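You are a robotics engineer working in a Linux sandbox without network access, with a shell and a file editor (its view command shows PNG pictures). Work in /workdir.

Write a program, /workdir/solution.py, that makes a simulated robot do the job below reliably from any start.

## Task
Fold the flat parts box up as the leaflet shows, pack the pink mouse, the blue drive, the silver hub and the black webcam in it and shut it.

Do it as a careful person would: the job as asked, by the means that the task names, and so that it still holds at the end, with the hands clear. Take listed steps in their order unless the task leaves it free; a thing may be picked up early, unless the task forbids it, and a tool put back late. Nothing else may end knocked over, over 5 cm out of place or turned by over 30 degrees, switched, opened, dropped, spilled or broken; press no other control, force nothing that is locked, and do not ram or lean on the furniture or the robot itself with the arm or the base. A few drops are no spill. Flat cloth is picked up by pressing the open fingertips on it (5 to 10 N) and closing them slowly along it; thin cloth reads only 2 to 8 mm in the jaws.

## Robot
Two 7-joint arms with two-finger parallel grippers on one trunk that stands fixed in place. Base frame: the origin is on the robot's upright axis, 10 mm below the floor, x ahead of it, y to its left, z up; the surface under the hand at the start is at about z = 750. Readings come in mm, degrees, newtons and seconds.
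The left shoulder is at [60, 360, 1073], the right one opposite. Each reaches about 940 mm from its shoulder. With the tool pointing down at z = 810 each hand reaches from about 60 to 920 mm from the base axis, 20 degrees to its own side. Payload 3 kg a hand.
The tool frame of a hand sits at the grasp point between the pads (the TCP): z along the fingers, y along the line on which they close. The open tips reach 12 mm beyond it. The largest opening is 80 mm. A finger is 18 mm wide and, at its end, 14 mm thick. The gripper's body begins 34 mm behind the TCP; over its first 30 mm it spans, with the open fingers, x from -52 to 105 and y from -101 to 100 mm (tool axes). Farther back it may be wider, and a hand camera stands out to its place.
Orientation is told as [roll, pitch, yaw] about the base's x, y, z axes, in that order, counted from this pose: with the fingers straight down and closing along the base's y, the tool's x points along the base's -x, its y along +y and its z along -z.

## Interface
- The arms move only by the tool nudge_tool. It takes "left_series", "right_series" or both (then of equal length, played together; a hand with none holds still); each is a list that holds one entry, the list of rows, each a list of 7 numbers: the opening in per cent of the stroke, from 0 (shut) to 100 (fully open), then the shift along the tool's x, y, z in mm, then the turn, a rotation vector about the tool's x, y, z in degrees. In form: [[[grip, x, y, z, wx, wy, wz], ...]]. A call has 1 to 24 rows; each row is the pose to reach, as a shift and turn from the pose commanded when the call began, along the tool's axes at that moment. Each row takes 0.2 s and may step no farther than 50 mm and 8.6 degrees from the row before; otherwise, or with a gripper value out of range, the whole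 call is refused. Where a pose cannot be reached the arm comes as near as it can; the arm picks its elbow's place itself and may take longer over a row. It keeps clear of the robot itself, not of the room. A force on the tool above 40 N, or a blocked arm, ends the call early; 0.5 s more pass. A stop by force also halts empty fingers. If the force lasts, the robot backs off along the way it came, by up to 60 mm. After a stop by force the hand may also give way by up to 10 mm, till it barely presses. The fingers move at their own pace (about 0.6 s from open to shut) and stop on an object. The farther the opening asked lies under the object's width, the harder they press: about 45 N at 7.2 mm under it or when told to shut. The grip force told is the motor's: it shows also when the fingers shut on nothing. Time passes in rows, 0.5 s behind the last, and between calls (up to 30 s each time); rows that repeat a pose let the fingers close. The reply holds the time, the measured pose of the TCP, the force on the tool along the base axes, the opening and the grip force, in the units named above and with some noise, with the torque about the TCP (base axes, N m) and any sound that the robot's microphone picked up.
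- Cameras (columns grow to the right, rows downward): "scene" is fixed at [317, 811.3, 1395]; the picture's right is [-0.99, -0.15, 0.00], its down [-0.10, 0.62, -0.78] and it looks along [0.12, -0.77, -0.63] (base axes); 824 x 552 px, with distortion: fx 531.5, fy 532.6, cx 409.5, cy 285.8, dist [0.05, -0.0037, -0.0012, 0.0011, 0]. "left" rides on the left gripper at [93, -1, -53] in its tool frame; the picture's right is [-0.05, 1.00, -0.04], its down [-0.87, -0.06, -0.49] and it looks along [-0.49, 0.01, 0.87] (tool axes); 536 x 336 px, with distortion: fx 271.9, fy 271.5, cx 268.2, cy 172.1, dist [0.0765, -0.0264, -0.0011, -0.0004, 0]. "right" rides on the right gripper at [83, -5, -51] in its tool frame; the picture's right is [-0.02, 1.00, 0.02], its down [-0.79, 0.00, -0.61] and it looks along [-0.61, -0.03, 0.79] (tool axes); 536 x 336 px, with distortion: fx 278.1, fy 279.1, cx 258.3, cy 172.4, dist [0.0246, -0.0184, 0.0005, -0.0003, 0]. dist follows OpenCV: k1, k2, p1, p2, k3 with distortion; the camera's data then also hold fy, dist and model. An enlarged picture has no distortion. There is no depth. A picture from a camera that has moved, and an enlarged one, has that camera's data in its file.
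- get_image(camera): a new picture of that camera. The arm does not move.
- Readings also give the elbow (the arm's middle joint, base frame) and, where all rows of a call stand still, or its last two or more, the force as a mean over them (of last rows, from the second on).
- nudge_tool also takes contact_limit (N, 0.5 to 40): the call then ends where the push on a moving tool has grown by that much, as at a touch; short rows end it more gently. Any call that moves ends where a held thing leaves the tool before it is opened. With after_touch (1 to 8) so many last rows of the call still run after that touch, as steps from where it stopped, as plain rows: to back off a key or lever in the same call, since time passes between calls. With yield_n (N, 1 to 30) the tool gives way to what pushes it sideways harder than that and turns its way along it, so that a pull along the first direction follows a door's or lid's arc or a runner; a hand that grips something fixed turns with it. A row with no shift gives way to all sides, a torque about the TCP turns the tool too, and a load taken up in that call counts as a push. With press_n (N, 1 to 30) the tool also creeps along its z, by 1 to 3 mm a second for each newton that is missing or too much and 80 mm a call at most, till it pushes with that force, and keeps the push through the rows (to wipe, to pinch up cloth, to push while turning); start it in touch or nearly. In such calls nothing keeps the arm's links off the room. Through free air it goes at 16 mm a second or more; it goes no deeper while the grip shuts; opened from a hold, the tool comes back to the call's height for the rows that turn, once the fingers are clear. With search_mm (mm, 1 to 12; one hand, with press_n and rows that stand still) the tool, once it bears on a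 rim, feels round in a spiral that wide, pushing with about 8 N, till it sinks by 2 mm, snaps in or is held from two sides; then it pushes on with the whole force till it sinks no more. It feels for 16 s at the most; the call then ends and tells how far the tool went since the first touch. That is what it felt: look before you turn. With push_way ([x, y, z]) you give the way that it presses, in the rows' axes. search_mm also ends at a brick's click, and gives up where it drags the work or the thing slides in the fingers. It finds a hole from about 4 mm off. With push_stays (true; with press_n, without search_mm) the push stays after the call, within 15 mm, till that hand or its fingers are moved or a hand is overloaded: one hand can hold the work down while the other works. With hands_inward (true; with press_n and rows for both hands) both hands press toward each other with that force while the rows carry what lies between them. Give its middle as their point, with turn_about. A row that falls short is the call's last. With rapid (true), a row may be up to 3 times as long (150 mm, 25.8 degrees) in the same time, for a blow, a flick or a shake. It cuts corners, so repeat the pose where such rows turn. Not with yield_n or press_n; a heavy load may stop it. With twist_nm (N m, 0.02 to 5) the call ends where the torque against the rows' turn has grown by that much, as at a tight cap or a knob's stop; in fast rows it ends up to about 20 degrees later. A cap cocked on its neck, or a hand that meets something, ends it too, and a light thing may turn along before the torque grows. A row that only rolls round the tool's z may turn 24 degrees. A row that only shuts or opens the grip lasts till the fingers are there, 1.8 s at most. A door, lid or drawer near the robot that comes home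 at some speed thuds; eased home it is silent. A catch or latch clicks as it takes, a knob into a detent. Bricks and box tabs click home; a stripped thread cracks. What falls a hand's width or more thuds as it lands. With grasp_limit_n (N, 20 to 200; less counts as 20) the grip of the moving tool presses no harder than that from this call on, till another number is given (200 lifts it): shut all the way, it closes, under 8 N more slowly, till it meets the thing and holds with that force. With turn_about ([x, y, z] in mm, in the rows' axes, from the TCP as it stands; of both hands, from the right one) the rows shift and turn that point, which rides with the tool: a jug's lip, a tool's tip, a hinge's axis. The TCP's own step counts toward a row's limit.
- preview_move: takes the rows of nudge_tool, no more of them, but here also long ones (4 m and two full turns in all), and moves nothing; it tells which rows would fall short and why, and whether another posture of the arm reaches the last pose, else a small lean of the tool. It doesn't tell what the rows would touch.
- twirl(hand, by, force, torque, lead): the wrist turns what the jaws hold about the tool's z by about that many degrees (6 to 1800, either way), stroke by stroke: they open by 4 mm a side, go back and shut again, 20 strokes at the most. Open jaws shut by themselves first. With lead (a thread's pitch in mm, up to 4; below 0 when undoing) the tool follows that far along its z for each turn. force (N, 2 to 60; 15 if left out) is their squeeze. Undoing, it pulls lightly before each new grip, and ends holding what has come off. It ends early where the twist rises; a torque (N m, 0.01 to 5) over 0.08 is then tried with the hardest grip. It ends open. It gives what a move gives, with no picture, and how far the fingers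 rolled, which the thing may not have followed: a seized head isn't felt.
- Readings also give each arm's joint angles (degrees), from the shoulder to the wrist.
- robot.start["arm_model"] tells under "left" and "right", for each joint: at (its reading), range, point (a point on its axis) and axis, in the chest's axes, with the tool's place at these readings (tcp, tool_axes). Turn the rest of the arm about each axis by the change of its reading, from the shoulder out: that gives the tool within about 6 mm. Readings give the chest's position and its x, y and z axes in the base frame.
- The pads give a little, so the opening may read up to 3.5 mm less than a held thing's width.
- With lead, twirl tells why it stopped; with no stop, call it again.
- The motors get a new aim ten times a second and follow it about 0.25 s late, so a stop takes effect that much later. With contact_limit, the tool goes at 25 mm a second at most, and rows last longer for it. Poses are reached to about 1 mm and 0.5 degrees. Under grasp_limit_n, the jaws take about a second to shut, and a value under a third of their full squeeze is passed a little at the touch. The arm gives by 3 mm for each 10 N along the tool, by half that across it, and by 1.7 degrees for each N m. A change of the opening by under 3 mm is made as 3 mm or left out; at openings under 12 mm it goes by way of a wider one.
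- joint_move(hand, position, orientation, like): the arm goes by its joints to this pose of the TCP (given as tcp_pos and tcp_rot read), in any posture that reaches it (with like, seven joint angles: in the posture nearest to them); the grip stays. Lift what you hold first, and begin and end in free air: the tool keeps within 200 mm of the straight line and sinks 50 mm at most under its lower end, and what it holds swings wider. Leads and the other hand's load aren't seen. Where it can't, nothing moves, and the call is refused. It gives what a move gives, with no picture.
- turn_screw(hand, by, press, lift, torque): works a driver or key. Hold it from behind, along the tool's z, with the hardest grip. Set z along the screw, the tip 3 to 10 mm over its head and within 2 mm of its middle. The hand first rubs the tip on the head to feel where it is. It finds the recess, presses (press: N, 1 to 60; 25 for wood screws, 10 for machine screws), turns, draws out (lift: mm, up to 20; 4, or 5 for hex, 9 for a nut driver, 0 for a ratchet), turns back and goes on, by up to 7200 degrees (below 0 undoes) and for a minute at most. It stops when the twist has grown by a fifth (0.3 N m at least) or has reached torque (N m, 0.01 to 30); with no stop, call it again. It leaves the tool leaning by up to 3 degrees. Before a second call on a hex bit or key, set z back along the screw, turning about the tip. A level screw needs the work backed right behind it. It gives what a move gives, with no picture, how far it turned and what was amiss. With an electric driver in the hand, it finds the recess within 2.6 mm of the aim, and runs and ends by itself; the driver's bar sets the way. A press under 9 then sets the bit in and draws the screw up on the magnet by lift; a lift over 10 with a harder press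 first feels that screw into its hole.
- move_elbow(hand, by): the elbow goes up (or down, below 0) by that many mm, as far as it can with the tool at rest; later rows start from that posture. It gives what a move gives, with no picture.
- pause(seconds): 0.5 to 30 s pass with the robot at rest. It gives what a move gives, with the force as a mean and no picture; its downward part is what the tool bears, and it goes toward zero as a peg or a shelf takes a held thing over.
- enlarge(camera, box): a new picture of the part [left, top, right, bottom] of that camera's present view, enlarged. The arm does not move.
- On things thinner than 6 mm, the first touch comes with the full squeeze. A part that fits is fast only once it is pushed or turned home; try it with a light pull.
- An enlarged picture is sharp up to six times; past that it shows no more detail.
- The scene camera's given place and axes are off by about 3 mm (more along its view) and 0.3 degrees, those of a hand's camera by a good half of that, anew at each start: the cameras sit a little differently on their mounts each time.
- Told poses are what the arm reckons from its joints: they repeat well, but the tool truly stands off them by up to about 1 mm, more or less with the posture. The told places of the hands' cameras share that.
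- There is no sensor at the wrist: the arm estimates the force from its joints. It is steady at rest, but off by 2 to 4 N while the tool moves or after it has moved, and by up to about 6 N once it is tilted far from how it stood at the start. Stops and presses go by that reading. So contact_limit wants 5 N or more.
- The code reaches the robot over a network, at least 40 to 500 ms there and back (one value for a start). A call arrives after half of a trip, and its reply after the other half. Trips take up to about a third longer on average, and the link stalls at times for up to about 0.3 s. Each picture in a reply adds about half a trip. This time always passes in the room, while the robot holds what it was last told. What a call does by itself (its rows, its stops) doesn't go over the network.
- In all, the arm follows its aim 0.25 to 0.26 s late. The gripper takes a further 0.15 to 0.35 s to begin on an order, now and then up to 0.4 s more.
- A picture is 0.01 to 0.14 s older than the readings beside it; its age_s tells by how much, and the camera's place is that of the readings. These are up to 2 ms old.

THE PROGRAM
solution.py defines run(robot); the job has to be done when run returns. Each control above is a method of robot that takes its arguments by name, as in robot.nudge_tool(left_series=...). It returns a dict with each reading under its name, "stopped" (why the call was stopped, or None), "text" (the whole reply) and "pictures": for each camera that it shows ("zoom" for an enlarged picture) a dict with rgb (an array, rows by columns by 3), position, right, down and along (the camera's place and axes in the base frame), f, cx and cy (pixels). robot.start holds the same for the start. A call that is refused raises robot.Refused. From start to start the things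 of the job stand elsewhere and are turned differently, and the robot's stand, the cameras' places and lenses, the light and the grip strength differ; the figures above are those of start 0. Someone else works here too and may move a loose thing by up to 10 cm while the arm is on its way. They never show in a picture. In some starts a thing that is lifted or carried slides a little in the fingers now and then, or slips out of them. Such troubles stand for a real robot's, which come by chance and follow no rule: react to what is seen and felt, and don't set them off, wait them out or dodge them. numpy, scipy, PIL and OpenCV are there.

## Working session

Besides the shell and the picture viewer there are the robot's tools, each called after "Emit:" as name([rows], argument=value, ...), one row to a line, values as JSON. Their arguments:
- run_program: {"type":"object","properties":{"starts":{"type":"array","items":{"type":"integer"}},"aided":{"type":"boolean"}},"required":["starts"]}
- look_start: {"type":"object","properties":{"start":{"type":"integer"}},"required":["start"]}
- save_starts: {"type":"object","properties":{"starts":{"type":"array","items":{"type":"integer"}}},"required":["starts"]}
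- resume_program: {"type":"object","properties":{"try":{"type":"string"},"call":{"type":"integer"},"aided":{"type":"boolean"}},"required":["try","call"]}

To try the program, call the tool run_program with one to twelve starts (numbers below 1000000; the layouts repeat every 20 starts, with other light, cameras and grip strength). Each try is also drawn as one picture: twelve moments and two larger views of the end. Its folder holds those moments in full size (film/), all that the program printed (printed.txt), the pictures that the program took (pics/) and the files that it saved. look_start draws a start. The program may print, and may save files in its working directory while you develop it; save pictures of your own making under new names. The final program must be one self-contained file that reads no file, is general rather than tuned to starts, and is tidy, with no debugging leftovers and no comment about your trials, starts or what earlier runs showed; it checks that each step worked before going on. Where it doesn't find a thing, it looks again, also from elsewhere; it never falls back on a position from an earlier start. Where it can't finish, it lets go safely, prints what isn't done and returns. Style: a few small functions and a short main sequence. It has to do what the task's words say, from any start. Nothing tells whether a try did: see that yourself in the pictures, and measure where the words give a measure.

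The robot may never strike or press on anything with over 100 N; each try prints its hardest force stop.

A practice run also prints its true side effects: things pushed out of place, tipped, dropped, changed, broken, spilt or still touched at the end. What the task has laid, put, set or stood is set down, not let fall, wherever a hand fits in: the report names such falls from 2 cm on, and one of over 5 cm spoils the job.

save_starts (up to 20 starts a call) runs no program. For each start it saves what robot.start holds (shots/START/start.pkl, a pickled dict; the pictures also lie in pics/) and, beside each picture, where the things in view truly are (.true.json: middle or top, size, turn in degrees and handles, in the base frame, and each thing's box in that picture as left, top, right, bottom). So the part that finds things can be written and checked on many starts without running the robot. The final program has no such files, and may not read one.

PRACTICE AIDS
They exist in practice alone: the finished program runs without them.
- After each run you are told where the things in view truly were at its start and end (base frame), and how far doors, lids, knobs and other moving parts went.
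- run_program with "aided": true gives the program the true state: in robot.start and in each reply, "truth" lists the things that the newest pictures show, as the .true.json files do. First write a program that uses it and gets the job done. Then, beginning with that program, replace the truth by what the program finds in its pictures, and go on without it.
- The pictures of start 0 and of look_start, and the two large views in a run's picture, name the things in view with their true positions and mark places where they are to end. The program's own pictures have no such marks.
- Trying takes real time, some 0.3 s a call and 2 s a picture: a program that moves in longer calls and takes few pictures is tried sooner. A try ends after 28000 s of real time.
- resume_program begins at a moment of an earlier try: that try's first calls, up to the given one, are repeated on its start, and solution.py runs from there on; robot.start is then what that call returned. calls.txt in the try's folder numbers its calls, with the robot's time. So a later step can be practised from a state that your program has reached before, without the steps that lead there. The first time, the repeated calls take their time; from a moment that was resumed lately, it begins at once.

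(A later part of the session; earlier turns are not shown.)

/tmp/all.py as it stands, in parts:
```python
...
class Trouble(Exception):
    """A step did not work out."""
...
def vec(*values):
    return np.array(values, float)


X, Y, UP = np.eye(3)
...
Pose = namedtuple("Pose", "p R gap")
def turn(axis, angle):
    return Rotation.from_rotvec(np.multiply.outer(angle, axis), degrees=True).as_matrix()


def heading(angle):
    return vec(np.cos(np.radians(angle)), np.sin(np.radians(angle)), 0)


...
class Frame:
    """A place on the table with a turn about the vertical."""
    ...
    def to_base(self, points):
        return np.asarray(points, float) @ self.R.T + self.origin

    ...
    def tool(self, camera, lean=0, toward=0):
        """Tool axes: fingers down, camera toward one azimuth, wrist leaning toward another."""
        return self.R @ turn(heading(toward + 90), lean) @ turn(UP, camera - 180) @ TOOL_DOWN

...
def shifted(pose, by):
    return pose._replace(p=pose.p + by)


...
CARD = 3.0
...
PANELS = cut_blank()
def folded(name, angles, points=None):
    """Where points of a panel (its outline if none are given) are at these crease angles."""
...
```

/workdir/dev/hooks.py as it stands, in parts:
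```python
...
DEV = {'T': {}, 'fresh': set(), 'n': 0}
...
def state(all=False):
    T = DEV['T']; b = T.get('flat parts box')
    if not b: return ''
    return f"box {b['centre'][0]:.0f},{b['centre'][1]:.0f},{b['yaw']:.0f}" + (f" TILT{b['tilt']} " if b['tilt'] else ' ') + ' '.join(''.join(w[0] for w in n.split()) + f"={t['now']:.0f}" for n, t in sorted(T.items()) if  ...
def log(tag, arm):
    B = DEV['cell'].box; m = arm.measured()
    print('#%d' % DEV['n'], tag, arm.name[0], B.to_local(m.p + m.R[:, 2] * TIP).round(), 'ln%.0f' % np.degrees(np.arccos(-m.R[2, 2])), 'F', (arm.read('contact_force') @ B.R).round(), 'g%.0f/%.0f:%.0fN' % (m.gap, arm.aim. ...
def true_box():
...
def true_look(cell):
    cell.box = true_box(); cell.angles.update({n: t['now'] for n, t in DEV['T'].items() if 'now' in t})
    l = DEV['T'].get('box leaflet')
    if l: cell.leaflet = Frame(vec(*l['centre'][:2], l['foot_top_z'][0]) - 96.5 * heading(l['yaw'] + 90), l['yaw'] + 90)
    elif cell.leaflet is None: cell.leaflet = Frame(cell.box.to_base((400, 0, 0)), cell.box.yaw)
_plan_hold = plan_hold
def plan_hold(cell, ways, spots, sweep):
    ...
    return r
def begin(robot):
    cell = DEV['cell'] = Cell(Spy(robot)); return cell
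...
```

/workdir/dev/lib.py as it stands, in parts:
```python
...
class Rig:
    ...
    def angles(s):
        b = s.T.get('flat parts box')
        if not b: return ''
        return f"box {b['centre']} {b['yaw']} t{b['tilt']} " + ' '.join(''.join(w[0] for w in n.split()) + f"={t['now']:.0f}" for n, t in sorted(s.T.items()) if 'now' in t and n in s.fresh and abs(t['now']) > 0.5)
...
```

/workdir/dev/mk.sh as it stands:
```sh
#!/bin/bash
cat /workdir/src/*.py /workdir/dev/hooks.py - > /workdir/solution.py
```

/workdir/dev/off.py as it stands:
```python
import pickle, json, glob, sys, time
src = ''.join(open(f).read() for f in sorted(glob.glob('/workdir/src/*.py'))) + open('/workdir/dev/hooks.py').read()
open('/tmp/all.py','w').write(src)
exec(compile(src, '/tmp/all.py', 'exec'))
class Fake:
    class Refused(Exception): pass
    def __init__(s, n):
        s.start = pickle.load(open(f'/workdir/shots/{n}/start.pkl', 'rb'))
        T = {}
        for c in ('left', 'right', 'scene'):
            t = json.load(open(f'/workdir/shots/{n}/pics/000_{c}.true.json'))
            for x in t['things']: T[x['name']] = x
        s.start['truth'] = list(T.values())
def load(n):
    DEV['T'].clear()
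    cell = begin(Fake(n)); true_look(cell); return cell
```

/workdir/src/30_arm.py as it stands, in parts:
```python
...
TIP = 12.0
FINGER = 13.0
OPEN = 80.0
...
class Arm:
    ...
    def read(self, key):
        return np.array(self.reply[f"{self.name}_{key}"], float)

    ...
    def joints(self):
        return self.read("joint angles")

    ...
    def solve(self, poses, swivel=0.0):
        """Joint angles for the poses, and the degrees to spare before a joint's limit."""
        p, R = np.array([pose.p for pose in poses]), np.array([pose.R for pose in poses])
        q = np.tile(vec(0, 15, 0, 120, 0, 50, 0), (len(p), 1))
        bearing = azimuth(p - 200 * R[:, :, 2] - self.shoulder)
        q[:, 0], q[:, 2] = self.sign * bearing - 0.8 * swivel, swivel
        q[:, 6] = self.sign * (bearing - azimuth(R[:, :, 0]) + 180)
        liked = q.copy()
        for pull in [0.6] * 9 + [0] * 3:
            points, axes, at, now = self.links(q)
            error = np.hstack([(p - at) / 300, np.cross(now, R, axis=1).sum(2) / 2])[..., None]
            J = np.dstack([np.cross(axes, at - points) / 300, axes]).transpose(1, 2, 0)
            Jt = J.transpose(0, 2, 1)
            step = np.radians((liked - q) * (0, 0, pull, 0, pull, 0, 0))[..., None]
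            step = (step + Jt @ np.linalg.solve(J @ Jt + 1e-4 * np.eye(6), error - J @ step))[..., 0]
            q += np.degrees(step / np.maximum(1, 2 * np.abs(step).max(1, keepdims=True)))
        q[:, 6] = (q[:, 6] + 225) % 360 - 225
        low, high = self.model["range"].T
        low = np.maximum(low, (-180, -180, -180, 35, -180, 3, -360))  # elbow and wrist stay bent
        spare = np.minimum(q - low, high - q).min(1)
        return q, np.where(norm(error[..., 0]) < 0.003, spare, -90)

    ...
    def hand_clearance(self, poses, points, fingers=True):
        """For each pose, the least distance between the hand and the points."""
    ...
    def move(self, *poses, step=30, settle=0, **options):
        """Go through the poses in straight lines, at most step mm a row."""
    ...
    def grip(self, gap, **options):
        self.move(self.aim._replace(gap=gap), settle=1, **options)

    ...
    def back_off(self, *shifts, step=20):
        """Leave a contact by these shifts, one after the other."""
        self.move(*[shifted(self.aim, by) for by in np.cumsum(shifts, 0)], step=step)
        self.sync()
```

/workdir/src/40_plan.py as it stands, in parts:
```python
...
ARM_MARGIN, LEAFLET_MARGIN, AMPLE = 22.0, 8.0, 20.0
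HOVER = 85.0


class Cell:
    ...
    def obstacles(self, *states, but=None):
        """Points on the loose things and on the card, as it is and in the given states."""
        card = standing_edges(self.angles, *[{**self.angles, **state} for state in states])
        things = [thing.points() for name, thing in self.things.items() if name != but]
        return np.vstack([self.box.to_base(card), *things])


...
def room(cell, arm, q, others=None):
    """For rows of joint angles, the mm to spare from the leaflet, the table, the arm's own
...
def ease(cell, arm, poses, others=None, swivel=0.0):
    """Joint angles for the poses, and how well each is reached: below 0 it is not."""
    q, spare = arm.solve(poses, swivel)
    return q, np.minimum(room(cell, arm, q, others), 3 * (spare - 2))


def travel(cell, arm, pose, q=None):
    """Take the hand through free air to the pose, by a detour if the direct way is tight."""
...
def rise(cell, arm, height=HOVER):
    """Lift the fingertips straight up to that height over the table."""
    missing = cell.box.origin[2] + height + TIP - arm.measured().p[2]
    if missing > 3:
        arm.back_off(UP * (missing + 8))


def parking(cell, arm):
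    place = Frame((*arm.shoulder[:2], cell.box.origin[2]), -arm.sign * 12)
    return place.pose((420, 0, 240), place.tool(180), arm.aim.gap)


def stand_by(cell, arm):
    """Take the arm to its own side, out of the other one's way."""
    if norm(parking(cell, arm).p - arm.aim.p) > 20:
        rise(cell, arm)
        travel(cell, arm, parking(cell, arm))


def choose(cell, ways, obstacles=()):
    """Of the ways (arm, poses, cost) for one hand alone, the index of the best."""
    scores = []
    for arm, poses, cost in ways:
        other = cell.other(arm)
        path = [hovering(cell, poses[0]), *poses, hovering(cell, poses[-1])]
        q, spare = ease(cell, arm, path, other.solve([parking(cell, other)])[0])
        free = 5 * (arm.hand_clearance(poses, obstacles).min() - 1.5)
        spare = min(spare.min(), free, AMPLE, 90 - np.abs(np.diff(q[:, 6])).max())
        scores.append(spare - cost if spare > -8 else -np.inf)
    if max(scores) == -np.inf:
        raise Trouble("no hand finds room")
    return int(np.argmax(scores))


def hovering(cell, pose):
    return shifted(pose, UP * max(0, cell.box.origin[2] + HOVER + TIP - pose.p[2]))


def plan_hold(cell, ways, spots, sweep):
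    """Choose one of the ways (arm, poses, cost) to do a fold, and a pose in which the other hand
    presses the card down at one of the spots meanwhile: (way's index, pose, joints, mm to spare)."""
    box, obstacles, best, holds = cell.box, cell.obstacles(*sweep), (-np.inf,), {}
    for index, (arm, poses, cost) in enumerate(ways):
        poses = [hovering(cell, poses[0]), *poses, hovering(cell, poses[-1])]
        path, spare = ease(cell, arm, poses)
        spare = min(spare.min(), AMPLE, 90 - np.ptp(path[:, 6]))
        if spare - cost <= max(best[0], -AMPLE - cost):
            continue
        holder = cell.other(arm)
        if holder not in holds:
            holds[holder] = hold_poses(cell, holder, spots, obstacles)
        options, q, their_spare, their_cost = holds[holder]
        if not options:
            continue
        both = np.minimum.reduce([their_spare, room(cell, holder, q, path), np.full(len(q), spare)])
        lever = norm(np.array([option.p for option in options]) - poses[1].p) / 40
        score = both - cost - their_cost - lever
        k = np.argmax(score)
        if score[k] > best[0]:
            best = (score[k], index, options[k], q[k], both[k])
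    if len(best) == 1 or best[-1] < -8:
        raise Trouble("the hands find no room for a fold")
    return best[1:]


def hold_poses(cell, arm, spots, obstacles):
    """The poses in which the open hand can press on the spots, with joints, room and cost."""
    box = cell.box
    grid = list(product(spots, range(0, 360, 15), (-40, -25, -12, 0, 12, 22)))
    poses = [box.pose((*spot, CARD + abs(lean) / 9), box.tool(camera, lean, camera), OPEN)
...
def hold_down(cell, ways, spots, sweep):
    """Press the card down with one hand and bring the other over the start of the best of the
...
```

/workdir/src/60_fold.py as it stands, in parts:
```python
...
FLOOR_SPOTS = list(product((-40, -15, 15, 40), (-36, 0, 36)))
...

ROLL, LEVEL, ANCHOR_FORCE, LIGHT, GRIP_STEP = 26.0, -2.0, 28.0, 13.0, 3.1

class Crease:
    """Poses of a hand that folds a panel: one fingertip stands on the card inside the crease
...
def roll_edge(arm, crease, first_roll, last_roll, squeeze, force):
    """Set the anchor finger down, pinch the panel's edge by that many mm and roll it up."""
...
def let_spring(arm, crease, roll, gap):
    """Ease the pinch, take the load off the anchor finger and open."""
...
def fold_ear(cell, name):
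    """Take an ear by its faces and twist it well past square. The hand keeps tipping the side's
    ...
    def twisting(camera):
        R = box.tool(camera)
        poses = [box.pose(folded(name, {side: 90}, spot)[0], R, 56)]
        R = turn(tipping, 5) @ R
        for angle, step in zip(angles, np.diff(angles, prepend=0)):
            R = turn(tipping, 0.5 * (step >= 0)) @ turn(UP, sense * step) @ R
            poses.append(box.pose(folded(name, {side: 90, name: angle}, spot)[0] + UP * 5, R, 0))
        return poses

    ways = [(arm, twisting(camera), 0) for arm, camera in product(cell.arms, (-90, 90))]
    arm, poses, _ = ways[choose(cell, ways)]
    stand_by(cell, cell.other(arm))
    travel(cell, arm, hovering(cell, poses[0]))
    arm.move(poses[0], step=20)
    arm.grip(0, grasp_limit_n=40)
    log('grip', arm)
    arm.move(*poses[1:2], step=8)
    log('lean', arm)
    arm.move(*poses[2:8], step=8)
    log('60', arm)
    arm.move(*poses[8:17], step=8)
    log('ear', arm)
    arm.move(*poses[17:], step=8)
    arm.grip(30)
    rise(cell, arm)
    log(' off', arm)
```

Emit:
resume_program(try="057_start5", call=111, aided=true)

```text
start 5: the program ran to its end; ended at 245 s after 36 calls; force stops 0; side effects: none; picture: runs/059_start5/film.png
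truly, at the start (base frame, mm): flat parts box middle [512.0, 245.0, 739.0], turned -13.0 degrees; pink mouse middle [396.0, -223.0, 754.0], turned 66.0 degrees; flat parts box inside top [512.0, 247.0, 741.0], turned -13.0 degrees; blue drive middle [602.0, -51.0, 746.0], turned 83.0 degrees; silver hub middle [564.0, -283.0, 747.0], turned -108.0 degrees; black webcam middle [495.0, -42.0, 750.0], turned -64.0 degrees; flat parts box front wall middle [489.0, 143.0, 739.0], turned to -0.0 degrees (shut 90.0, open 0.0); flat parts box wall top middle [484.0, 118.0, 739.0], turned to -0.0 degrees (shut 90.0, open 0.0); flat parts box left side middle [391.0, 272.0, 739.0], turned to -0.0 degrees (shut 90.0, open 0.0); flat parts box left front ear middle [368.0, 168.0, 739.0], turned to -0.0 degrees (shut 90.0, open 0.0); flat parts box inner wall middle [478.0, 93.0, 739.0], turned to 0.0 degrees (shut 90.0, open 0.0); flat parts box back wall middle [535.0, 347.0, 739.0], turned to -0.0 degrees (shut 90.0, open 0.0); flat parts box right side middle [633.0, 218.0, 739.0], turned to 0.0 degrees (shut 90.0, open 0.0); flat parts box right front ear middle [610.0, 114.0, 739.0], turned to -0.0 degrees (shut 90.0, open 0.0); flat parts box left back ear middle [414.0, 373.0, 739.0], turned to 0.0 degrees (shut 90.0, open 0.0); flat parts box right back ear middle [656.0, 319.0, 739.0], turned to 0.0 degrees (shut 90.0, open 0.0)
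truly, at the end (base frame, mm): flat parts box middle [542.0, 268.0, 739.0], turned -23.0 degrees; flat parts box inside top [543.0, 269.0, 741.0], turned -23.0 degrees; blue drive middle [602.0, -51.0, 746.0], turned 83.0 degrees; silver hub middle [564.0, -283.0, 747.0], turned -108.0 degrees; black webcam middle [495.0, -42.0, 750.0], turned -64.0 degrees; flat parts box left front ear middle [433.0, 221.0, 769.0], turned to 74.6 degrees (shut 90.0, open 0.0); flat parts box front wall middle [502.0, 172.0, 740.0], turned to 0.7 degrees (shut 90.0, open 0.0); flat parts box left side middle [442.0, 310.0, 761.0], turned to 72.4 degrees (shut 90.0, open 0.0); flat parts box wall top middle [491.0, 148.0, 740.0], turned to 0.2 degrees (shut 90.0, open 0.0); flat parts box inner wall middle [482.0, 125.0, 740.0], turned to 0.1 degrees (shut 90.0, open 0.0); flat parts box right front ear middle [590.0, 148.0, 771.0], turned to 60.8 degrees (shut 90.0, open 0.0); flat parts box left back ear middle [483.0, 405.0, 761.0], turned to -0.0 degrees (shut 90.0, open 0.0); flat parts box right side middle [646.0, 224.0, 759.0], turned to 61.0 degrees (shut 90.0, open 0.0); flat parts box back wall middle [583.0, 364.0, 739.0], turned to -0.0 degrees (shut 90.0, open 0.0); flat parts box right back ear middle [660.0, 312.0, 771.0], turned to 71.4 degrees (shut 90.0, open 0.0); flat parts box left lid wing middle [517.0, 502.0, 739.0], turned to 0.0 degrees (shut 90.0, open 0.0)
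truly, parts that move: flat parts box front wall turns from 90 (shut) to 0 (open) degrees: -0 at the start, -0 to 2.3 on the way, 0.7 at the end; flat parts box wall top turns from 90 (shut) to 0 (open) degrees: -0 at the start, -0 to 0.2 on the way, 0.2 at the end; flat parts box left side turns from 90 (shut) to 0 (open) degrees: -0 at the start, -0 to 90.1 on the way, 72.4 at the end; flat parts box left front ear turns from 90 (shut) to 0 (open) degrees: -0 at the start, -2.3 to 144.3 on the way, 74.6 at the end; flat parts box inner wall turns from 90 (shut) to 0 (open) degrees: 0 at the start, 0 to 0.1 on the way, 0.1 at the end; flat parts box back wall turns from 90 (shut) to 0 (open) degrees: -0 at the start, -2.1 to 4.7 on the way, -0 at the end; flat parts box right side turns from 90 (shut) to 0 (open) degrees: 0 at the start, 0 to 90.2 on the way, 61 at the end; flat parts box right front ear turns from 90 (shut) to 0 (open) degrees: -0 at the start, -18.3 to 130.3 on the way, 60.8 at the end
right front ear
#9 grip l [ 102. -118.   30.] ln0 F [-1.  0.  7.] g2/0:39N box 539,276,-32 TILT2 bw=-2 fw=2 ls=72 rfe=-18 rs=87
#10 lean l [ 102. -117.   33.] ln5 F [-0. -1.  1.] g2/0:39N box 540,274,-31 bw=0 rs=90
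#11 60 l [ 68. -97.  33.] ln7 F [ 0. -1.  4.] g2/0:38N box 540,276,-32 rfe=42 rs=88
#12 ear l [ 81. -45.  33.] ln9 F [-1.  1.  3.] g2/0:39N box 540,274,-32 rfe=130
#15  off l [ 64. -85.  93.] ln8 F [-0. -0. -1.] g31/30:0N box 541,275,-32 rfe=61 rs=61
right back ear
#19 grip l [102. 117.  30.] ln0 F [-1.  2.  4.] g2/0:39N box 541,262,-26 TILT5 bw=5 fw=0 ls=69 rbe=-6 rs=87
#20 lean l [102. 117.  32.] ln5 F [-1.  0.  2.] g2/0:40N box 543,262,-26 bw=0
#21 60 l [68. 97. 34.] ln7 F [-1.  3.  5.] g2/0:38N box 543,261,-26 rbe=54
#22 ear l [81. 46. 34.] ln8 F [-3.  0.  4.] g2/0:39N box 543,261,-26 rbe=142
#25  off l [63. 85. 93.] ln8 F [-0. -0.  0.] g30/30:0N box 543,261,-26 rbe=71 rs=61
left back ear
left back ear no hand finds room
left front ear
#30 grip r [-101. -118.   28.] ln0 F [ 0. -1.  4.] g2/0:39N box 542,266,-24 TILT2 bw=-2 fw=2 lfe=-2 ls=90
#31 lean r [-101. -117.   34.] ln5 F [-0.  0.  4.] g2/0:39N box 542,266,-23 TILT1 bw=1
#32 60 r [-67. -97.  33.] ln7 F [-0. -2.  4.] g2/0:40N box 543,268,-23 TILT1 lfe=56 ls=87
#33 ear r [-81. -46.  32.] ln9 F [ 1. -1.  4.] g2/0:39N box 543,268,-22 TILT1 lfe=144 ls=85
#36  off r [-63. -86.  92.] ln8 F [-0. -1.  0.] g30/30:0N box 542,268,-23 lfe=75 ls=72
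```

```bash
cd /workdir
python - <<'E'
s=open('src/60_fold.py').read()
s=s.replace('''        R = box.tool(camera)
        poses = [box.pose(folded(name, {side: 90}, spot)[0], R, 56)]
        R = turn(tipping, 5) @ R
''','''        R = box.tool(camera, (90 - cell.angles[side]) / 2, PANELS[side].outward)
        poses = [box.pose(folded(name, cell.angles, spot)[0], R, 40)]
        R = turn(tipping, 5) @ box.tool(camera)
''')
s=s.replace('''    arm.move(*poses[1:2], step=8)
    log('lean', arm)
    arm.move(*poses[2:8], step=8)
    log('60', arm)
    arm.move(*poses[8:17], step=8)
''','''    arm.move(*poses[1:17], step=8)
''')
s+='''def lift_inner_wall(cell):
    arm = cell.left
    true_look(cell)
    ways = [Crease(cell.box, "inner wall", 0, flip) for flip in (90, -90)]
    crease = ways[choose(cell, [(arm, [c.pose(LEVEL, c.wide), c.pose(20, 70)], 0) for c in ways], cell.obstacles())]
    stand_by(cell, cell.right)
    travel(cell, arm, hovering(cell, crease.pose(LEVEL, crease.wide)))
    roll_edge(arm, crease, LEVEL, 20, 6, ANCHOR_FORCE)
    let_spring(arm, crease, 20, OPEN)
    rise(cell, arm)


def roll_front_wall(cell):
    true_look(cell)
    box = cell.box

    def pushing(camera, y, z, lean, gap):
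        """The pose with the leading corner of the leading fingertip at y, z."""
        R = box.tool(camera, lean, -90)
        cos, sin, _ = heading(lean) * (FINGER + gap / 2)
        return box.pose((0, y - cos, z - sin), R, gap)

    path = [(-180, 2, 0, 14), (-172, 3, 0, 14), (-167, 12, 0, 14), (-160, 24, 4, 14), (-151, 36, 8, 14), (-138, 48, 12, 14),
            (-120, 60, 16, 14), (-100, 68, 20, 14), (-80, 70, 20, 14), (-60, 66, 20, 14), (-40, 56, 20, 14)]
    ways = [(cell.right, [pushing(camera, *point) for point in path], 0) for camera in (0, 180)]
    index = hold_down(cell, ways, FLOOR_SPOTS, [{"front wall": 90, "wall top": 45, "inner wall": 45}])
    arm, poses, _ = ways[index]
    camera = (0, 180)[index]
    arm.move(poses[0], step=20)
    for pose in poses[1:]:
        arm.move(pose, step=6)
        log('push', arm)
    snap(cell)
    cell.left.back_off(UP * 20, box.R @ vec(0, 30, 70))
    stand_by(cell, cell.left)
    for point in ((-38, 52, 0, 14), (-38, 52, 0, 42), (-38, 36, 0, 42), (-40, 22, 0, 40), (-50, 15, 0, 25), (-58, 12, 0, 14), (-65, 12, 0, 0)):
        arm.move(pushing(camera, *point), step=5, grasp_limit_n=25)
        log('down', arm)
    snap(cell)
    arm.grip(30)
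    rise(cell, arm)
    log('off', arm)


'''
open('src/60_fold.py','w').write(s)
s=open('dev/hooks.py').read()
s+='''def snap(cell, at=(0, -40, 30), half=190):
    c = cell.robot.start['pictures']['scene']; d = cell.box.to_base(at) - c['position']; z = d @ c['along']
    u, v, h = c['cx'] + c['f'] * (d @ c['right']) / z, c['cy'] + c['f'] * (d @ c['down']) / z, c['f'] * half / z
    H, W = c['rgb'].shape[:2]
    cell.robot.enlarge(camera='scene', box=[int(max(0, u - h)), int(max(0, v - .7 * h)), int(min(W - 1, u + h)), int(min(H - 1, v + .7 * h))])
'''
open('dev/hooks.py','w').write(s)
E
dev/mk.sh <<'E'
def run(robot):
    cell = begin(robot)
    for n in ('left back ear', 'left front ear', 'right front ear', 'right back ear'):
        true_look(cell); print(n)
        try: fold_ear(cell, n)
        except Trouble as e: print(n, e)
    lift_inner_wall(cell)
    roll_front_wall(cell)
E
```

```text
(no output)
```

Emit:
resume_program(try="057_start5", call=111, aided=true)

```text
start 5: the program crashed; ended at 289 s after 60 calls; force stops 1, the hardest at 40 N; side effects: sp box is still touched; picture: runs/060_start5/film.png
truly, at the start (base frame, mm): flat parts box middle [512.0, 245.0, 739.0], turned -13.0 degrees; pink mouse middle [396.0, -223.0, 754.0], turned 66.0 degrees; flat parts box inside top [512.0, 247.0, 741.0], turned -13.0 degrees; blue drive middle [602.0, -51.0, 746.0], turned 83.0 degrees; silver hub middle [564.0, -283.0, 747.0], turned -108.0 degrees; black webcam middle [495.0, -42.0, 750.0], turned -64.0 degrees; flat parts box front wall middle [489.0, 143.0, 739.0], turned to -0.0 degrees (shut 90.0, open 0.0); flat parts box wall top middle [484.0, 118.0, 739.0], turned to -0.0 degrees (shut 90.0, open 0.0);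 flat parts box left side middle [391.0, 272.0, 739.0], turned to -0.0 degrees (shut 90.0, open 0.0); flat parts box left front ear middle [368.0, 168.0, 739.0], turned to -0.0 degrees (shut 90.0, open 0.0); flat parts box inner wall middle [478.0, 93.0, 739.0], turned to 0.0 degrees (shut 90.0, open 0.0); flat parts box back wall middle [535.0, 347.0, 739.0], turned to -0.0 degrees (shut 90.0, open 0.0); flat parts box right side middle [633.0, 218.0, 739.0], turned to 0.0 degrees (shut 90.0, open 0.0); flat parts box right front ear middle [610.0, 114.0, 739.0], turned to -0.0 degrees (shut 90.0, open 0.0); flat parts box left back ear middle [414.0, 373.0, 739.0], turned to 0.0 degrees (shut 90.0, open 0.0); flat parts box right back ear middle [656.0, 319.0, 739.0], turned to 0.0 degrees (shut 90.0, open 0.0)
truly, at the end (base frame, mm): flat parts box middle [523.0, 270.0, 739.0], turned -11.0 degrees; flat parts box inside top [523.0, 271.0, 741.0], turned -11.0 degrees; blue drive middle [602.0, -51.0, 746.0], turned 83.0 degrees; silver hub middle [564.0, -283.0, 747.0], turned -108.0 degrees; black webcam middle [495.0, -42.0, 750.0], turned -64.0 degrees; flat parts box inner wall middle [493.0, 117.0, 743.0], turned to 7.7 degrees (shut 90.0, open 0.0); flat parts box wall top middle [497.0, 142.0, 739.0], turned to 0.9 degrees (shut 90.0, open 0.0); flat parts box back wall middle [544.0, 372.0, 739.0], turned to 0.0 degrees (shut 90.0, open 0.0); flat parts box right back ear middle [629.0, 336.0, 771.0], turned to 72.9 degrees (shut 90.0, open 0.0); flat parts box front wall middle [503.0, 167.0, 739.0], turned to 0.1 degrees (shut 90.0, open 0.0); flat parts box right side middle [633.0, 247.0, 759.0], turned to 61.3 degrees (shut 90.0, open 0.0); flat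 parts box left side middle [417.0, 291.0, 761.0], turned to 72.0 degrees (shut 90.0, open 0.0); flat parts box left front ear middle [425.0, 201.0, 769.0], turned to 73.7 degrees (shut 90.0, open 0.0); flat parts box right front ear middle [593.0, 167.0, 772.0], turned to 72.4 degrees (shut 90.0, open 0.0); flat parts box left back ear middle [437.0, 393.0, 760.0], turned to -1.3 degrees (shut 90.0, open 0.0); flat parts box lid middle [563.0, 469.0, 739.0], turned to -0.0 degrees (shut 90.0, open 0.0)
truly, parts that move: flat parts box front wall turns from 90 (shut) to 0 (open) degrees: -0 at the start, -0 to 1.7 on the way, 0.1 at the end; flat parts box wall top turns from 90 (shut) to 0 (open) degrees: -0 at the start, -0 to 0.9 on the way, 0.9 at the end; flat parts box left side turns from 90 (shut) to 0 (open) degrees: -0 at the start, -0 to 87.6 on the way, 72 at the end; flat parts box left front ear turns from 90 (shut) to 0 (open) degrees: -0 at the start, -1.3 to 144 on the way, 73.7 at the end; flat parts box inner wall turns from 90 (shut) to 0 (open) degrees: 0 at the start, -0.1 to 22.5 on the way, 7.7 at the end; flat parts box back wall turns from 90 (shut) to 0 (open) degrees: -0 at the start, -1.5 to 1.6 on the way, 0 at the end; flat parts box right side turns from 90 (shut) to 0 (open) degrees: 0 at the start, 0 to 88.2 on the way, 61.3 at the end; flat parts box right front ear turns from 90 (shut) to 0 (open) degrees: -0 at the start, -4.2 to 141.7 on the way, 72.4 at the end
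left back ear
left back ear no hand finds room
left front ear
#9 grip r [-110. -117.   26.] ln9 F [ 1. -1.  3.] g2/0:39N box 499,258,-13 TILT1 ls=81 rs=60
#11 ear r [-81. -46.  32.] ln9 F [ 0. -0.  1.] g2/0:39N box 504,263,-10 TILT1 lfe=144 ls=84
#14  off r [-63. -85.  94.] ln8 F [-1.  2. -0.] g30/30:0N box 503,262,-11 lfe=74 ls=72
right front ear
#19 grip l [ 114. -118.   24.] ln15 F [-0. -1.  3.] g2/0:39N box 517,269,-16 TILT1 rfe=-4 rs=75
#21 ear l [ 81. -45.  32.] ln8 F [-2. -1. -1.] g2/0:39N box 512,270,-17 TILT1 rfe=142 rs=84
#24  off l [ 63. -85.  93.] ln8 F [-0.  0. -1.] g30/30:0N box 513,270,-16 rfe=73 rs=61
right back ear
#28 grip l [114. 117.  24.] ln15 F [-0. -1.  4.] g2/0:39N box 522,259,-12 TILT2 rbe=-3 rs=75
#30 ear l [81. 46. 32.] ln8 F [-1.  1.  1.] g2/0:40N box 517,261,-10 TILT1 rbe=142 rs=84
#33  off l [63. 85. 93.] ln8 F [-1. -1. -1.] g30/30:0N box 518,259,-11 rbe=73 rs=61
#46 lifted 0 h0 l [   1. -135.   16.] ln19 F [-5. -8. 33.] g71/65:16N box 519,258,-11 iw=22
#49  off l [  -0. -136.   25.] ln20 F [-0.  2. -1.] g80/80:0N box 519,260,-11 iw=6
plan r [  -0. -200.   14.] cam180 | hold [16. 40. 17.] cam75 lean22 sw20 spare -0 0.6s
#58 push r [  -0. -196.    2.] ln0 F [-1. -8.  0.] g13/14:0N box 520,261,-11 
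#59 push r [   1. -190.   12.] ln0 F [  2. -10.   0.] g12/14:0N box 521,263,-11 fw=2 iw=10
   #60 stopped in row 3 (left hand): 40 N 
Traceback (most recent call last):
  File "solution.py", line 730, in run
    roll_front_wall(cell)
    ~~~~~~~~~~~~~~~^^^^^^
  File "solution.py", line 651, in roll_front_wall
    arm.move(pose, step=6)
    ~~~~~~~~^^^^^^^^^^^^^^
  File "solution.py", line 275, in move
    self.check()
    ~~~~~~~~~~^^
  File "solution.py", line 281, in check
    raise Trouble(f"the {self.name} arm: {problem}")
<run_path>.Trouble: the right arm: stopped in row 3 (left hand): the force on the tool passed its limit at 40 N (the readings are from after the stop); the commanded pose is now the measured one
```

```bash
cd /workdir
python - <<'E'
s=open('src/40_plan.py').read()
i=s.index('def choose')
s=s[:i]+'''def hovering(cell, pose):
    return shifted(pose, UP * max(0, cell.box.origin[2] + HOVER + TIP - pose.p[2]))


def rate(cell, arm, poses, others, obstacles=()):
    """How well the arm goes through the poses, and the elbow's swivel for that."""
    path = [hovering(cell, poses[0]), *poses]
    q, spare = ease(cell, arm, path * len(SWIVELS), others, np.repeat(SWIVELS, len(path)))
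    q, spare = q.reshape(len(SWIVELS), -1, 7), spare.reshape(len(SWIVELS), -1).min(1)
    free = min(5 * (arm.hand_clearance(poses, obstacles).min() - 1.5), AMPLE)
    spare = np.minimum(np.minimum(spare, free), 70 - np.abs(np.diff(q, axis=1)).max((1, 2)))
    scores = np.where(spare > -8, spare - np.abs(SWIVELS) / 12, -np.inf)
    return scores.max(), SWIVELS[np.argmax(scores)]


def reach(cell, ways, obstacles=(), alone=True):
    """Choose the best of the ways (arm, poses, ...) and take its hand over the first pose.
    Unless the other hand is needed where it is, that one gets out of the way."""
    def others(arm):
        other = cell.other(arm)
        return other.solve([parking(cell, other)])[0] if alone else other.joints()

    scores, swivels = zip(*[rate(cell, way[0], way[1], others(way[0]), obstacles) for way in ways])
    best = int(np.argmax(scores))
    print('reach', np.round(scores), swivels[best])
    if scores[best] == -np.inf:
        raise Trouble("no hand finds room")
    arm, above = ways[best][0], hovering(cell, ways[best][1][0])
    if alone:
        stand_by(cell, cell.other(arm))
    travel(cell, arm, above, arm.solve([above], swivels[best])[0][0])
    return ways[best]


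'''
s=s.replace("HOVER = 85.0\n","HOVER = 85.0\nSWIVELS = vec(0, -30, 30, -55, 55)\n")
open('src/40_plan.py','w').write(s)
s=open('dev/hooks.py').read()
i=s.index('_plan_hold = '); j=s.index('def begin')
s=s[:i]+s[j:]
open('dev/hooks.py','w').write(s)
s=open('src/60_fold.py').read()
s=s.replace('''    arm, poses, _ = ways[choose(cell, ways)]
    stand_by(cell, cell.other(arm))
    travel(cell, arm, hovering(cell, poses[0]))
''','''    arm, poses, _ = reach(cell, ways)
''')
i=s.index('FLOOR_SPOTS'); j=s.index('ROLL, LEVEL')
s=s[:i]+s[j:]
i=s.index('def lift_inner_wall')
s=s[:i]+'''def swung(pose, pivot, axis, angle):
    R = turn(axis, angle)
    return Pose(pivot + R @ (pose.p - pivot), R @ pose.R, pose.gap)


def tipped(box, grip, name, angles):
    """The poses in which the gripping hand tips the blank about that panel's crease."""
    panel = PANELS[name]
    pivot = box.to_base(heading(panel.outward) * panel.hinge + UP * CARD / 2)
    return [shifted(swung(grip, pivot, box.R @ heading(panel.outward + 90), angle), UP * min(angle, 3))
            for angle in angles]


def raise_front_wall(cell):
    true_look(cell)
    box, ways = cell.box, []
    for camera, lean in product((90, -90), (25, 12)):
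        R = box.tool(camera, lean, 90)
        near = box.pose(folded("right side", cell.angles, [(127, 45)])[0], turn(box.R @ Y, (90 - cell.angles["right side"]) / 2) @ R, 40)
        grip = box.pose((101.5, 45, 27), R, 0)
        ways.append((cell.left, [near, *tipped(box, grip, "front wall", range(0, 71, 10))]))
    arm, poses = reach(cell, ways)
    arm.move(poses[0], step=20)
    arm.grip(0, grasp_limit_n=45)
    log('grip', arm)
    arm.move(*poses[1:])
    log('tipped', arm); snap(cell, (0, 0, 120), 350)
    arm.move(*poses[:0:-1])
    log('back', arm); snap(cell)


def roll_front_wall(cell):
    true_look(cell)
    box = cell.box

    def pushing(camera, y, z, lean, gap):
        """The pose with the leading corner of the leading fingertip at y, z."""
        R = box.tool(camera, lean, -90)
        cos, sin, _ = heading(lean) * (FINGER + gap / 2)
        return box.pose((0, y - cos, z - sin), R, gap)

    path = [(-170, 38, 12, 14), (-151, 42, 12, 14), (-138, 50, 12, 14),
            (-120, 60, 16, 14), (-100, 68, 20, 14), (-80, 70, 20, 14), (-60, 66, 20, 14), (-40, 56, 20, 14)]
    ways = [(cell.right, [pushing(camera, *point) for point in path], camera) for camera in (0, 180)]
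    arm, poses, camera = reach(cell, ways, alone=False)
    arm.move(poses[0], step=20)
    for pose in poses[1:]:
        arm.move(pose, step=6)
        log('push', arm)
    snap(cell)
    cell.left.grip(30)
    stand_by(cell, cell.left)
    for point in ((-38, 52, 0, 14), (-38, 52, 0, 42), (-38, 36, 0, 42), (-40, 22, 0, 40), (-50, 15, 0, 25), (-58, 12, 0, 14), (-65, 12, 0, 0)):
        arm.move(pushing(camera, *point), step=5, grasp_limit_n=25)
        log('down', arm)
    snap(cell)
    arm.grip(30)
    rise(cell, arm)
    log('off', arm)


'''
open('src/60_fold.py','w').write(s)
E
dev/mk.sh <<'E'
def run(robot):
    cell = begin(robot)
    true_look(cell)
    try:
        fold_ear(cell, 'left back ear')
        raise_front_wall(cell)
        roll_front_wall(cell)
    except Trouble as e: print(e); snap(cell)
E
```

```text
(no output)
```

Emit:
resume_program(try="060_start5", call=144, aided=true)

```text
start 5: the program ran to its end; ended at 244 s after 5 calls; force stops 0; side effects: none; picture: runs/061_start5/film.png
truly, at the start (base frame, mm): flat parts box middle [512.0, 245.0, 739.0], turned -13.0 degrees; pink mouse middle [396.0, -223.0, 754.0], turned 66.0 degrees; flat parts box inside top [512.0, 247.0, 741.0], turned -13.0 degrees; blue drive middle [602.0, -51.0, 746.0], turned 83.0 degrees; silver hub middle [564.0, -283.0, 747.0], turned -108.0 degrees; black webcam middle [495.0, -42.0, 750.0], turned -64.0 degrees; flat parts box front wall middle [489.0, 143.0, 739.0], turned to -0.0 degrees (shut 90.0, open 0.0); flat parts box wall top middle [484.0, 118.0, 739.0], turned to -0.0 degrees (shut 90.0, open 0.0); flat parts box left side middle [391.0, 272.0, 739.0], turned to -0.0 degrees (shut 90.0, open 0.0); flat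 parts box left front ear middle [368.0, 168.0, 739.0], turned to -0.0 degrees (shut 90.0, open 0.0); flat parts box inner wall middle [478.0, 93.0, 739.0], turned to 0.0 degrees (shut 90.0, open 0.0); flat parts box back wall middle [535.0, 347.0, 739.0], turned to -0.0 degrees (shut 90.0, open 0.0); flat parts box right side middle [633.0, 218.0, 739.0], turned to 0.0 degrees (shut 90.0, open 0.0); flat parts box right front ear middle [610.0, 114.0, 739.0], turned to -0.0 degrees (shut 90.0, open 0.0); flat parts box left back ear middle [414.0, 373.0, 739.0], turned to 0.0 degrees (shut 90.0, open 0.0); flat parts box right back ear middle [656.0, 319.0, 739.0], turned to 0.0 degrees (shut 90.0, open 0.0)
truly, at the end (base frame, mm): flat parts box middle [518.0, 259.0, 739.0], turned -11.0 degrees; pink mouse middle [396.0, -223.0, 754.0], turned 66.0 degrees; flat parts box inside top [518.0, 261.0, 741.0], turned -11.0 degrees; blue drive middle [602.0, -51.0, 746.0], turned 83.0 degrees; silver hub middle [564.0, -283.0, 747.0], turned -108.0 degrees; flat parts box right back ear middle [624.0, 325.0, 771.0], turned to 73.2 degrees (shut 90.0, open 0.0); flat parts box back wall middle [538.0, 361.0, 739.0], turned to -0.2 degrees (shut 90.0, open 0.0); flat parts box right side middle [628.0, 237.0, 759.0], turned to 61.4 degrees (shut 90.0, open 0.0); flat parts box right lid wing middle [670.0, 439.0, 739.0], turned to 0.0 degrees (shut 90.0, open 0.0); flat parts box lid middle [558.0, 459.0, 739.0], turned to 0.2 degrees (shut 90.0, open 0.0); flat parts box right front ear middle [588.0, 157.0, 772.0], turned to 72.7 degrees (shut 90.0, open 0.0); flat parts box left back ear middle [431.0, 382.0, 761.0], turned to -1.3 degrees (shut 90.0, open 0.0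); flat parts box left side middle [412.0, 280.0, 761.0], turned to 72.0 degrees (shut 90.0, open 0.0); flat parts box front wall middle [498.0, 157.0, 740.0], turned to 1.0 degrees (shut 90.0, open 0.0); flat parts box left lid wing middle [446.0, 484.0, 739.0], turned to 0.1 degrees (shut 90.0, open 0.0); flat parts box left front ear middle [421.0, 191.0, 769.0], turned to 73.9 degrees (shut 90.0, open 0.0)
truly, parts that move: flat parts box front wall turns from 90 (shut) to 0 (open) degrees: -0 at the start, -0 to 1.6 on the way, 1 at the end; flat parts box wall top turns from 90 (shut) to 0 (open) degrees: -0 at the start, -0 to -0 on the way, 0 at the end; flat parts box left side turns from 90 (shut) to 0 (open) degrees: -0 at the start, -0 to 87.6 on the way, 72 at the end; flat parts box left front ear turns from 90 (shut) to 0 (open) degrees: -0 at the start, -1.3 to 144 on the way, 73.9 at the end; flat parts box inner wall turns from 90 (shut) to 0 (open) degrees: 0 at the start, 0 to 0 on the way, 0 at the end; flat parts box back wall turns from 90 (shut) to 0 (open) degrees: -0 at the start, -1.5 to 1.6 on the way, -0.2 at the end; flat parts box right side turns from 90 (shut) to 0 (open) degrees: 0 at the start, 0 to 88.2 on the way, 61.4 at the end; flat parts box right front ear turns from 90 (shut) to 0 (open) degrees: -0 at the start, -4.2 to 141.7 on the way, 72.7 at the end
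reach [-inf -inf -inf -inf] 0.0
no hand finds room
```

```bash
cd /workdir; cat > /tmp/a.py <<'E'
exec(open('/workdir/dev/off.py').read()); cell=load(5)
cell.box=Frame((518,259,737.5),-11); cell.angles.update({'left side':72,'right side':61})
def reach(cell, ways, obstacles=(), alone=True):
    for arm,poses,*_ in ways:
        for sw in SWIVELS:
            path=[hovering(cell,poses[0]),*poses]
            q,sp=arm.solve(path,sw); r=room(cell,arm,q)
            print(arm.name,sw,'lim %.0f room %.0f'%(sp.min(),r.min()),'j5',q[:,4].min().round(),q[:,4].max().round(),'j6',q[:,5].min().round(),q[:,5].max().round(),'j7',q[:,6].min().round(),q[:,6].max().round(), np.abs(np.diff(q,axis=0)).max().round())
    raise SystemExit
fold_ear(cell,'left back ear')
E
python /tmp/a.py
```

```text
left 0.0 lim -12 room 112 j5 -8.0 23.0 j6 -9.0 6.0 j7 -65.0 84.0 30.0
left -30.0 lim -11 room 87 j5 -12.0 32.0 j6 -8.0 6.0 j7 -63.0 81.0 44.0
left 30.0 lim -12 room 109 j5 -30.0 11.0 j6 -9.0 7.0 j7 -68.0 100.0 36.0
left -55.0 lim -11 room 69 j5 -19.0 39.0 j6 -8.0 6.0 j7 -64.0 86.0 58.0
left 55.0 lim -11 room 94 j5 -61.0 13.0 j6 -8.0 12.0 j7 -71.0 116.0 65.0
left 0.0 lim -14 room 112 j5 -8.0 23.0 j6 -9.0 6.0 j7 -218.0 133.0 350.0
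left -30.0 lim -15 room 87 j5 -12.0 32.0 j6 -9.0 6.0 j7 -224.0 126.0 350.0
left 30.0 lim -12 room 109 j5 -30.0 11.0 j6 -9.0 7.0 j7 -221.0 130.0 350.0
left -55.0 lim -15 room 69 j5 -19.0 39.0 j6 -8.0 6.0 j7 -224.0 126.0 349.0
left 55.0 lim -14 room 94 j5 -61.0 13.0 j6 -9.0 12.0 j7 -223.0 128.0 350.0
right 0.0 lim -90 room 123 j5 -5.0 1.0 j6 54.0 83.0 j7 -16.0 135.0 29.0
right -30.0 lim -90 room 121 j5 3.0 13.0 j6 55.0 82.0 j7 -17.0 129.0 20.0
right 30.0 lim -90 room 122 j5 -20.0 -6.0 j6 55.0 82.0 j7 -220.0 132.0 352.0
right -55.0 lim -90 room 114 j5 -8.0 26.0 j6 56.0 79.0 j7 -19.0 125.0 26.0
right 55.0 lim -90 room 115 j5 -32.0 2.0 j6 57.0 78.0 j7 -224.0 126.0 350.0
right 0.0 lim -90 room 124 j5 -5.0 1.0 j6 51.0 83.0 j7 -196.0 -45.0 51.0
right -30.0 lim -90 room 121 j5 7.0 13.0 j6 55.0 82.0 j7 -197.0 -51.0 32.0
right 30.0 lim -90 room 122 j5 -20.0 -7.0 j6 55.0 82.0 j7 -196.0 -40.0 18.0
right -55.0 lim -90 room 114 j5 -6.0 26.0 j6 56.0 79.0 j7 -199.0 -55.0 24.0
right 55.0 lim -90 room 115 j5 -32.0 -3.0 j6 57.0 78.0 j7 -194.0 -36.0 31.0
```

```bash
cd /workdir; sed -i 's/low = np.maximum(low, (-180, -180, -180, 35, -180, 3, -360))  # elbow and wrist stay bent/low = np.maximum(low, (-180, -180, -180, 35, -180, -180, -360))  # the elbow stays bent/' src/30_arm.py
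python - <<'E'
s=open('/workdir/dev/hooks.py').read()
s=s.replace("arm.read('grip_force')), state())","arm.read('grip_force')), state(), arm.joints().round() if DEV.get('q') else '')")
open('/workdir/dev/hooks.py','w').write(s)
E
dev/mk.sh <<'E'
def run(robot):
    cell = begin(robot)
    true_look(cell); DEV['q']=1
    try:
        fold_ear(cell, 'left back ear')
        raise_front_wall(cell); DEV['q']=0
        roll_front_wall(cell)
    except Trouble as e: print(e); snap(cell)
E
```

```text
(no output)
```

Emit:
resume_program(try="060_start5", call=144, aided=true)

```text
start 5: the program ran to its end; ended at 323 s after 47 calls; force stops 0; side effects: none; picture: runs/062_start5/film.png
truly, at the start (base frame, mm): flat parts box middle [512.0, 245.0, 739.0], turned -13.0 degrees; pink mouse middle [396.0, -223.0, 754.0], turned 66.0 degrees; flat parts box inside top [512.0, 247.0, 741.0], turned -13.0 degrees; blue drive middle [602.0, -51.0, 746.0], turned 83.0 degrees; silver hub middle [564.0, -283.0, 747.0], turned -108.0 degrees; black webcam middle [495.0, -42.0, 750.0], turned -64.0 degrees; flat parts box front wall middle [489.0, 143.0, 739.0], turned to -0.0 degrees (shut 90.0, open 0.0); flat parts box wall top middle [484.0, 118.0, 739.0], turned to -0.0 degrees (shut 90.0, open 0.0); flat parts box left side middle [391.0, 272.0, 739.0], turned to -0.0 degrees (shut 90.0, open 0.0); flat parts box left front ear middle [368.0, 168.0, 739.0], turned to -0.0 degrees (shut 90.0, open 0.0); flat parts box inner wall middle [478.0, 93.0, 739.0], turned to 0.0 degrees (shut 90.0, open 0.0); flat parts box back wall middle [535.0, 347.0, 739.0], turned to -0.0 degrees (shut 90.0, open 0.0); flat parts box right side middle [633.0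, 218.0, 739.0], turned to 0.0 degrees (shut 90.0, open 0.0); flat parts box right front ear middle [610.0, 114.0, 739.0], turned to -0.0 degrees (shut 90.0, open 0.0); flat parts box left back ear middle [414.0, 373.0, 739.0], turned to 0.0 degrees (shut 90.0, open 0.0); flat parts box right back ear middle [656.0, 319.0, 739.0], turned to 0.0 degrees (shut 90.0, open 0.0)
truly, at the end (base frame, mm): flat parts box middle [508.0, 255.0, 739.0], turned -13.0 degrees; flat parts box inside top [508.0, 256.0, 741.0], turned -13.0 degrees; blue drive middle [602.0, -51.0, 746.0], turned 83.0 degrees; silver hub middle [564.0, -283.0, 747.0], turned -108.0 degrees; black webcam middle [495.0, -42.0, 750.0], turned -64.0 degrees; flat parts box front wall middle [484.0, 154.0, 746.0], turned to 16.9 degrees (shut 90.0, open 0.0); flat parts box wall top middle [478.0, 130.0, 754.0], turned to 12.4 degrees (shut 90.0, open 0.0); flat parts box inner wall middle [473.0, 108.0, 766.0], turned to -1.4 degrees (shut 90.0, open 0.0); flat parts box right front ear middle [574.0, 150.0, 772.0], turned to 72.7 degrees (shut 90.0, open 0.0); flat parts box left front ear middle [407.0, 190.0, 769.0], turned to 73.3 degrees (shut 90.0, open 0.0); flat parts box right side middle [617.0, 229.0, 759.0], turned to 61.4 degrees (shut 90.0, open 0.0); flat parts box left side middle [402.0, 280.0, 761.0], turned to 71.3 degrees (shut 90.0, open 0.0); flat parts box right back ear middle [616.0, 317.0, 771.0], turned to 73.0 degrees (shut 90.0, open 0.0); flat parts box left back ear middle [444.0, 357.0, 768.0], turned to 74.3 degrees (shut 90.0, open 0.0); flat parts box back wall middle [532.0, 356.0, 739.0], turned to -0.0 degrees (shut 90.0, open 0.0); flat parts box left lid wing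 middle [444.0, 482.0, 740.0], turned to 1.4 degrees (shut 90.0, open 0.0)
truly, parts that move: flat parts box front wall turns from 90 (shut) to 0 (open) degrees: -0 at the start, -0 to 53.4 on the way, 16.9 at the end; flat parts box wall top turns from 90 (shut) to 0 (open) degrees: -0 at the start, -2.4 to 16.9 on the way, 12.4 at the end; flat parts box left side turns from 90 (shut) to 0 (open) degrees: -0 at the start, -0 to 88.1 on the way, 71.3 at the end; flat parts box left front ear turns from 90 (shut) to 0 (open) degrees: -0 at the start, -0 to 74.3 on the way, 73.3 at the end; flat parts box inner wall turns from 90 (shut) to 0 (open) degrees: 0 at the start, -1.9 to 14.2 on the way, -1.4 at the end; flat parts box back wall turns from 90 (shut) to 0 (open) degrees: -0 at the start, -1.6 to 6.7 on the way, -0 at the end; flat parts box right side turns from 90 (shut) to 0 (open) degrees: 0 at the start, 0 to 89.5 on the way, 61.4 at the end; flat parts box right front ear turns from 90 (shut) to 0 (open) degrees: -0 at the start, -0 to 86.2 on the way, 72.7 at the end
reach [ 20. -inf -inf -inf] 0.0
#9 grip l [-110.  117.   26.] ln9 F [-1.  0.  0.] g2/0:39N box 512,258,-12 TILT1 lfe=74 ls=81 rbe=73 rfe=73 rs=61 [-20.  19.  24. 159.  51.  -8.  30.]
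#11 ear l [-81.  46.  32.] ln9 F [0. 2. 1.] g2/0:39N box 515,255,-14 TILT1 lbe=145 ls=84 [-13.  17.  10. 159. -30.  -4. -43.]
#14  off l [-64.  85.  92.] ln8 F [-0.  1. -1.] g30/30:0N box 514,255,-13 lbe=74 ls=73 [ 36.   6. -34. 158. -11.  11.  11.]
reach [20. 20. 15.  7.] 0.0
#19 grip l [115.  45.  26.] ln29 F [-0. -0.  6.] g3/0:39N box 521,253,-13 rs=75 [  -8.   43.   12.  102.   17.   56. -110.]
#20 tipped l [101. -62. 133.] ln45 F [-1.  2.  2.] g3/0:39N box 500,196,-14 TILT62 bw=-2 fw=53 iw=3 rfe=86 rs=88 wt=5 [ 46.  29. -16. 112. -39.  62. -47.]
#22 back l [102.  46.  30.] ln25 F [-1. -1.  9.] g3/0:39N box 513,250,-13 TILT7 bw=7 fw=11 rfe=71 wt=1 [ -12.   36.   15.  116.   26.   37. -123.]
reach [20. 20.] 0.0
#27 push r [   0. -170.   38.] ln12 F [-0. -1.  1.] g14/14:0N box 514,252,-13 TILT6 fw=9 iw=-2 wt=-2 
#28 push r [  -0. -160.   46.] ln12 F [-2. -8.  0.] g14/14:3N box 514,254,-13 TILT5 fw=11 iw=1 wt=1 
#29 push r [  -1. -142.   55.] ln16 F [-3. -9.  2.] g14/14:4N box 515,259,-13 bw=0 fw=19 iw=14 rfe=73 wt=17 
#30 push r [   0. -119.   61.] ln20 F [ 2. -1. -0.] g14/14:0N box 513,255,-13 TILT1 fw=13 iw=-1 wt=12 
#31 push r [ -0. -99.  63.] ln20 F [ 1. -1.  1.] g14/14:0N box 513,255,-13 TILT1  
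#32 push r [ -0. -79.  60.] ln20 F [1. 0. 1.] g14/14:0N box 513,255,-13 TILT1  
#33 push r [ -0. -59.  49.] ln20 F [ 1. -1.  0.] g14/14:0N box 513,255,-13 TILT1  
#38 down r [  0. -59.  52.] ln0 F [ 1. -2. -0.] g14/14:0N box 508,256,-13 fw=17 rs=61 
#39 down r [  0. -72.  53.] ln0 F [1. 1. 1.] g42/42:0N box 508,256,-13  
#40 down r [  0. -72.  36.] ln0 F [-0.  0.  0.] g42/42:0N box 508,256,-13  
#41 down r [ -1. -74.  22.] ln0 F [-0. -1.  0.] g42/40:0N box 508,256,-13  
#42 down r [ -0. -75.  15.] ln0 F [1. 0. 0.] g25/25:0N box 508,256,-13  
#43 down r [  0. -78.  12.] ln0 F [-0.  1.  2.] g14/14:0N box 508,256,-13  
#44 down r [  0. -78.  12.] ln0 F [-0.  1.  2.] g0/0:0N box 508,256,-13  
#47 off r [  0. -78.  94.] ln0 F [ 1. -1. -0.] g30/30:0N box 508,255,-13
```

```bash
cd /workdir
python - <<'E'
s=open('src/60_fold.py').read()
s=s.replace('''        R = box.tool(camera, lean, 90)
        near = box.pose(folded("right side", cell.angles, [(127, 45)])[0], turn(box.R @ Y, (90 - cell.angles["right side"]) / 2) @ R, 40)
        grip = box.pose((101.5, 45, 27), R, 0)
        ways.append((cell.left, [near, *tipped(box, grip, "front wall", range(0, 71, 10))]))
''','''        R = turn(box.R @ Y, 20) @ box.tool(camera, lean, 90)
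        grip = box.pose(folded("right side", {"right side": 70}, [(127, 45)])[0], R, 0)
        ways.append((cell.left, [grip._replace(gap=40), *tipped(box, grip, "front wall", range(0, 81, 10))]))
''')
s=s.replace("path = [(-170, 38, 12, 14), (-151, 42, 12, 14),","path = [(-178, 38, 4, 14), (-160, 40, 8, 14), (-151, 43, 12, 14),")
open('src/60_fold.py','w').write(s)
E
dev/mk.sh <<'E'
def run(robot):
    cell = begin(robot)
    true_look(cell)
    try:
        raise_front_wall(cell)
        roll_front_wall(cell)
    except Trouble as e: print(e); snap(cell)
E
```

```text
(no output)
```

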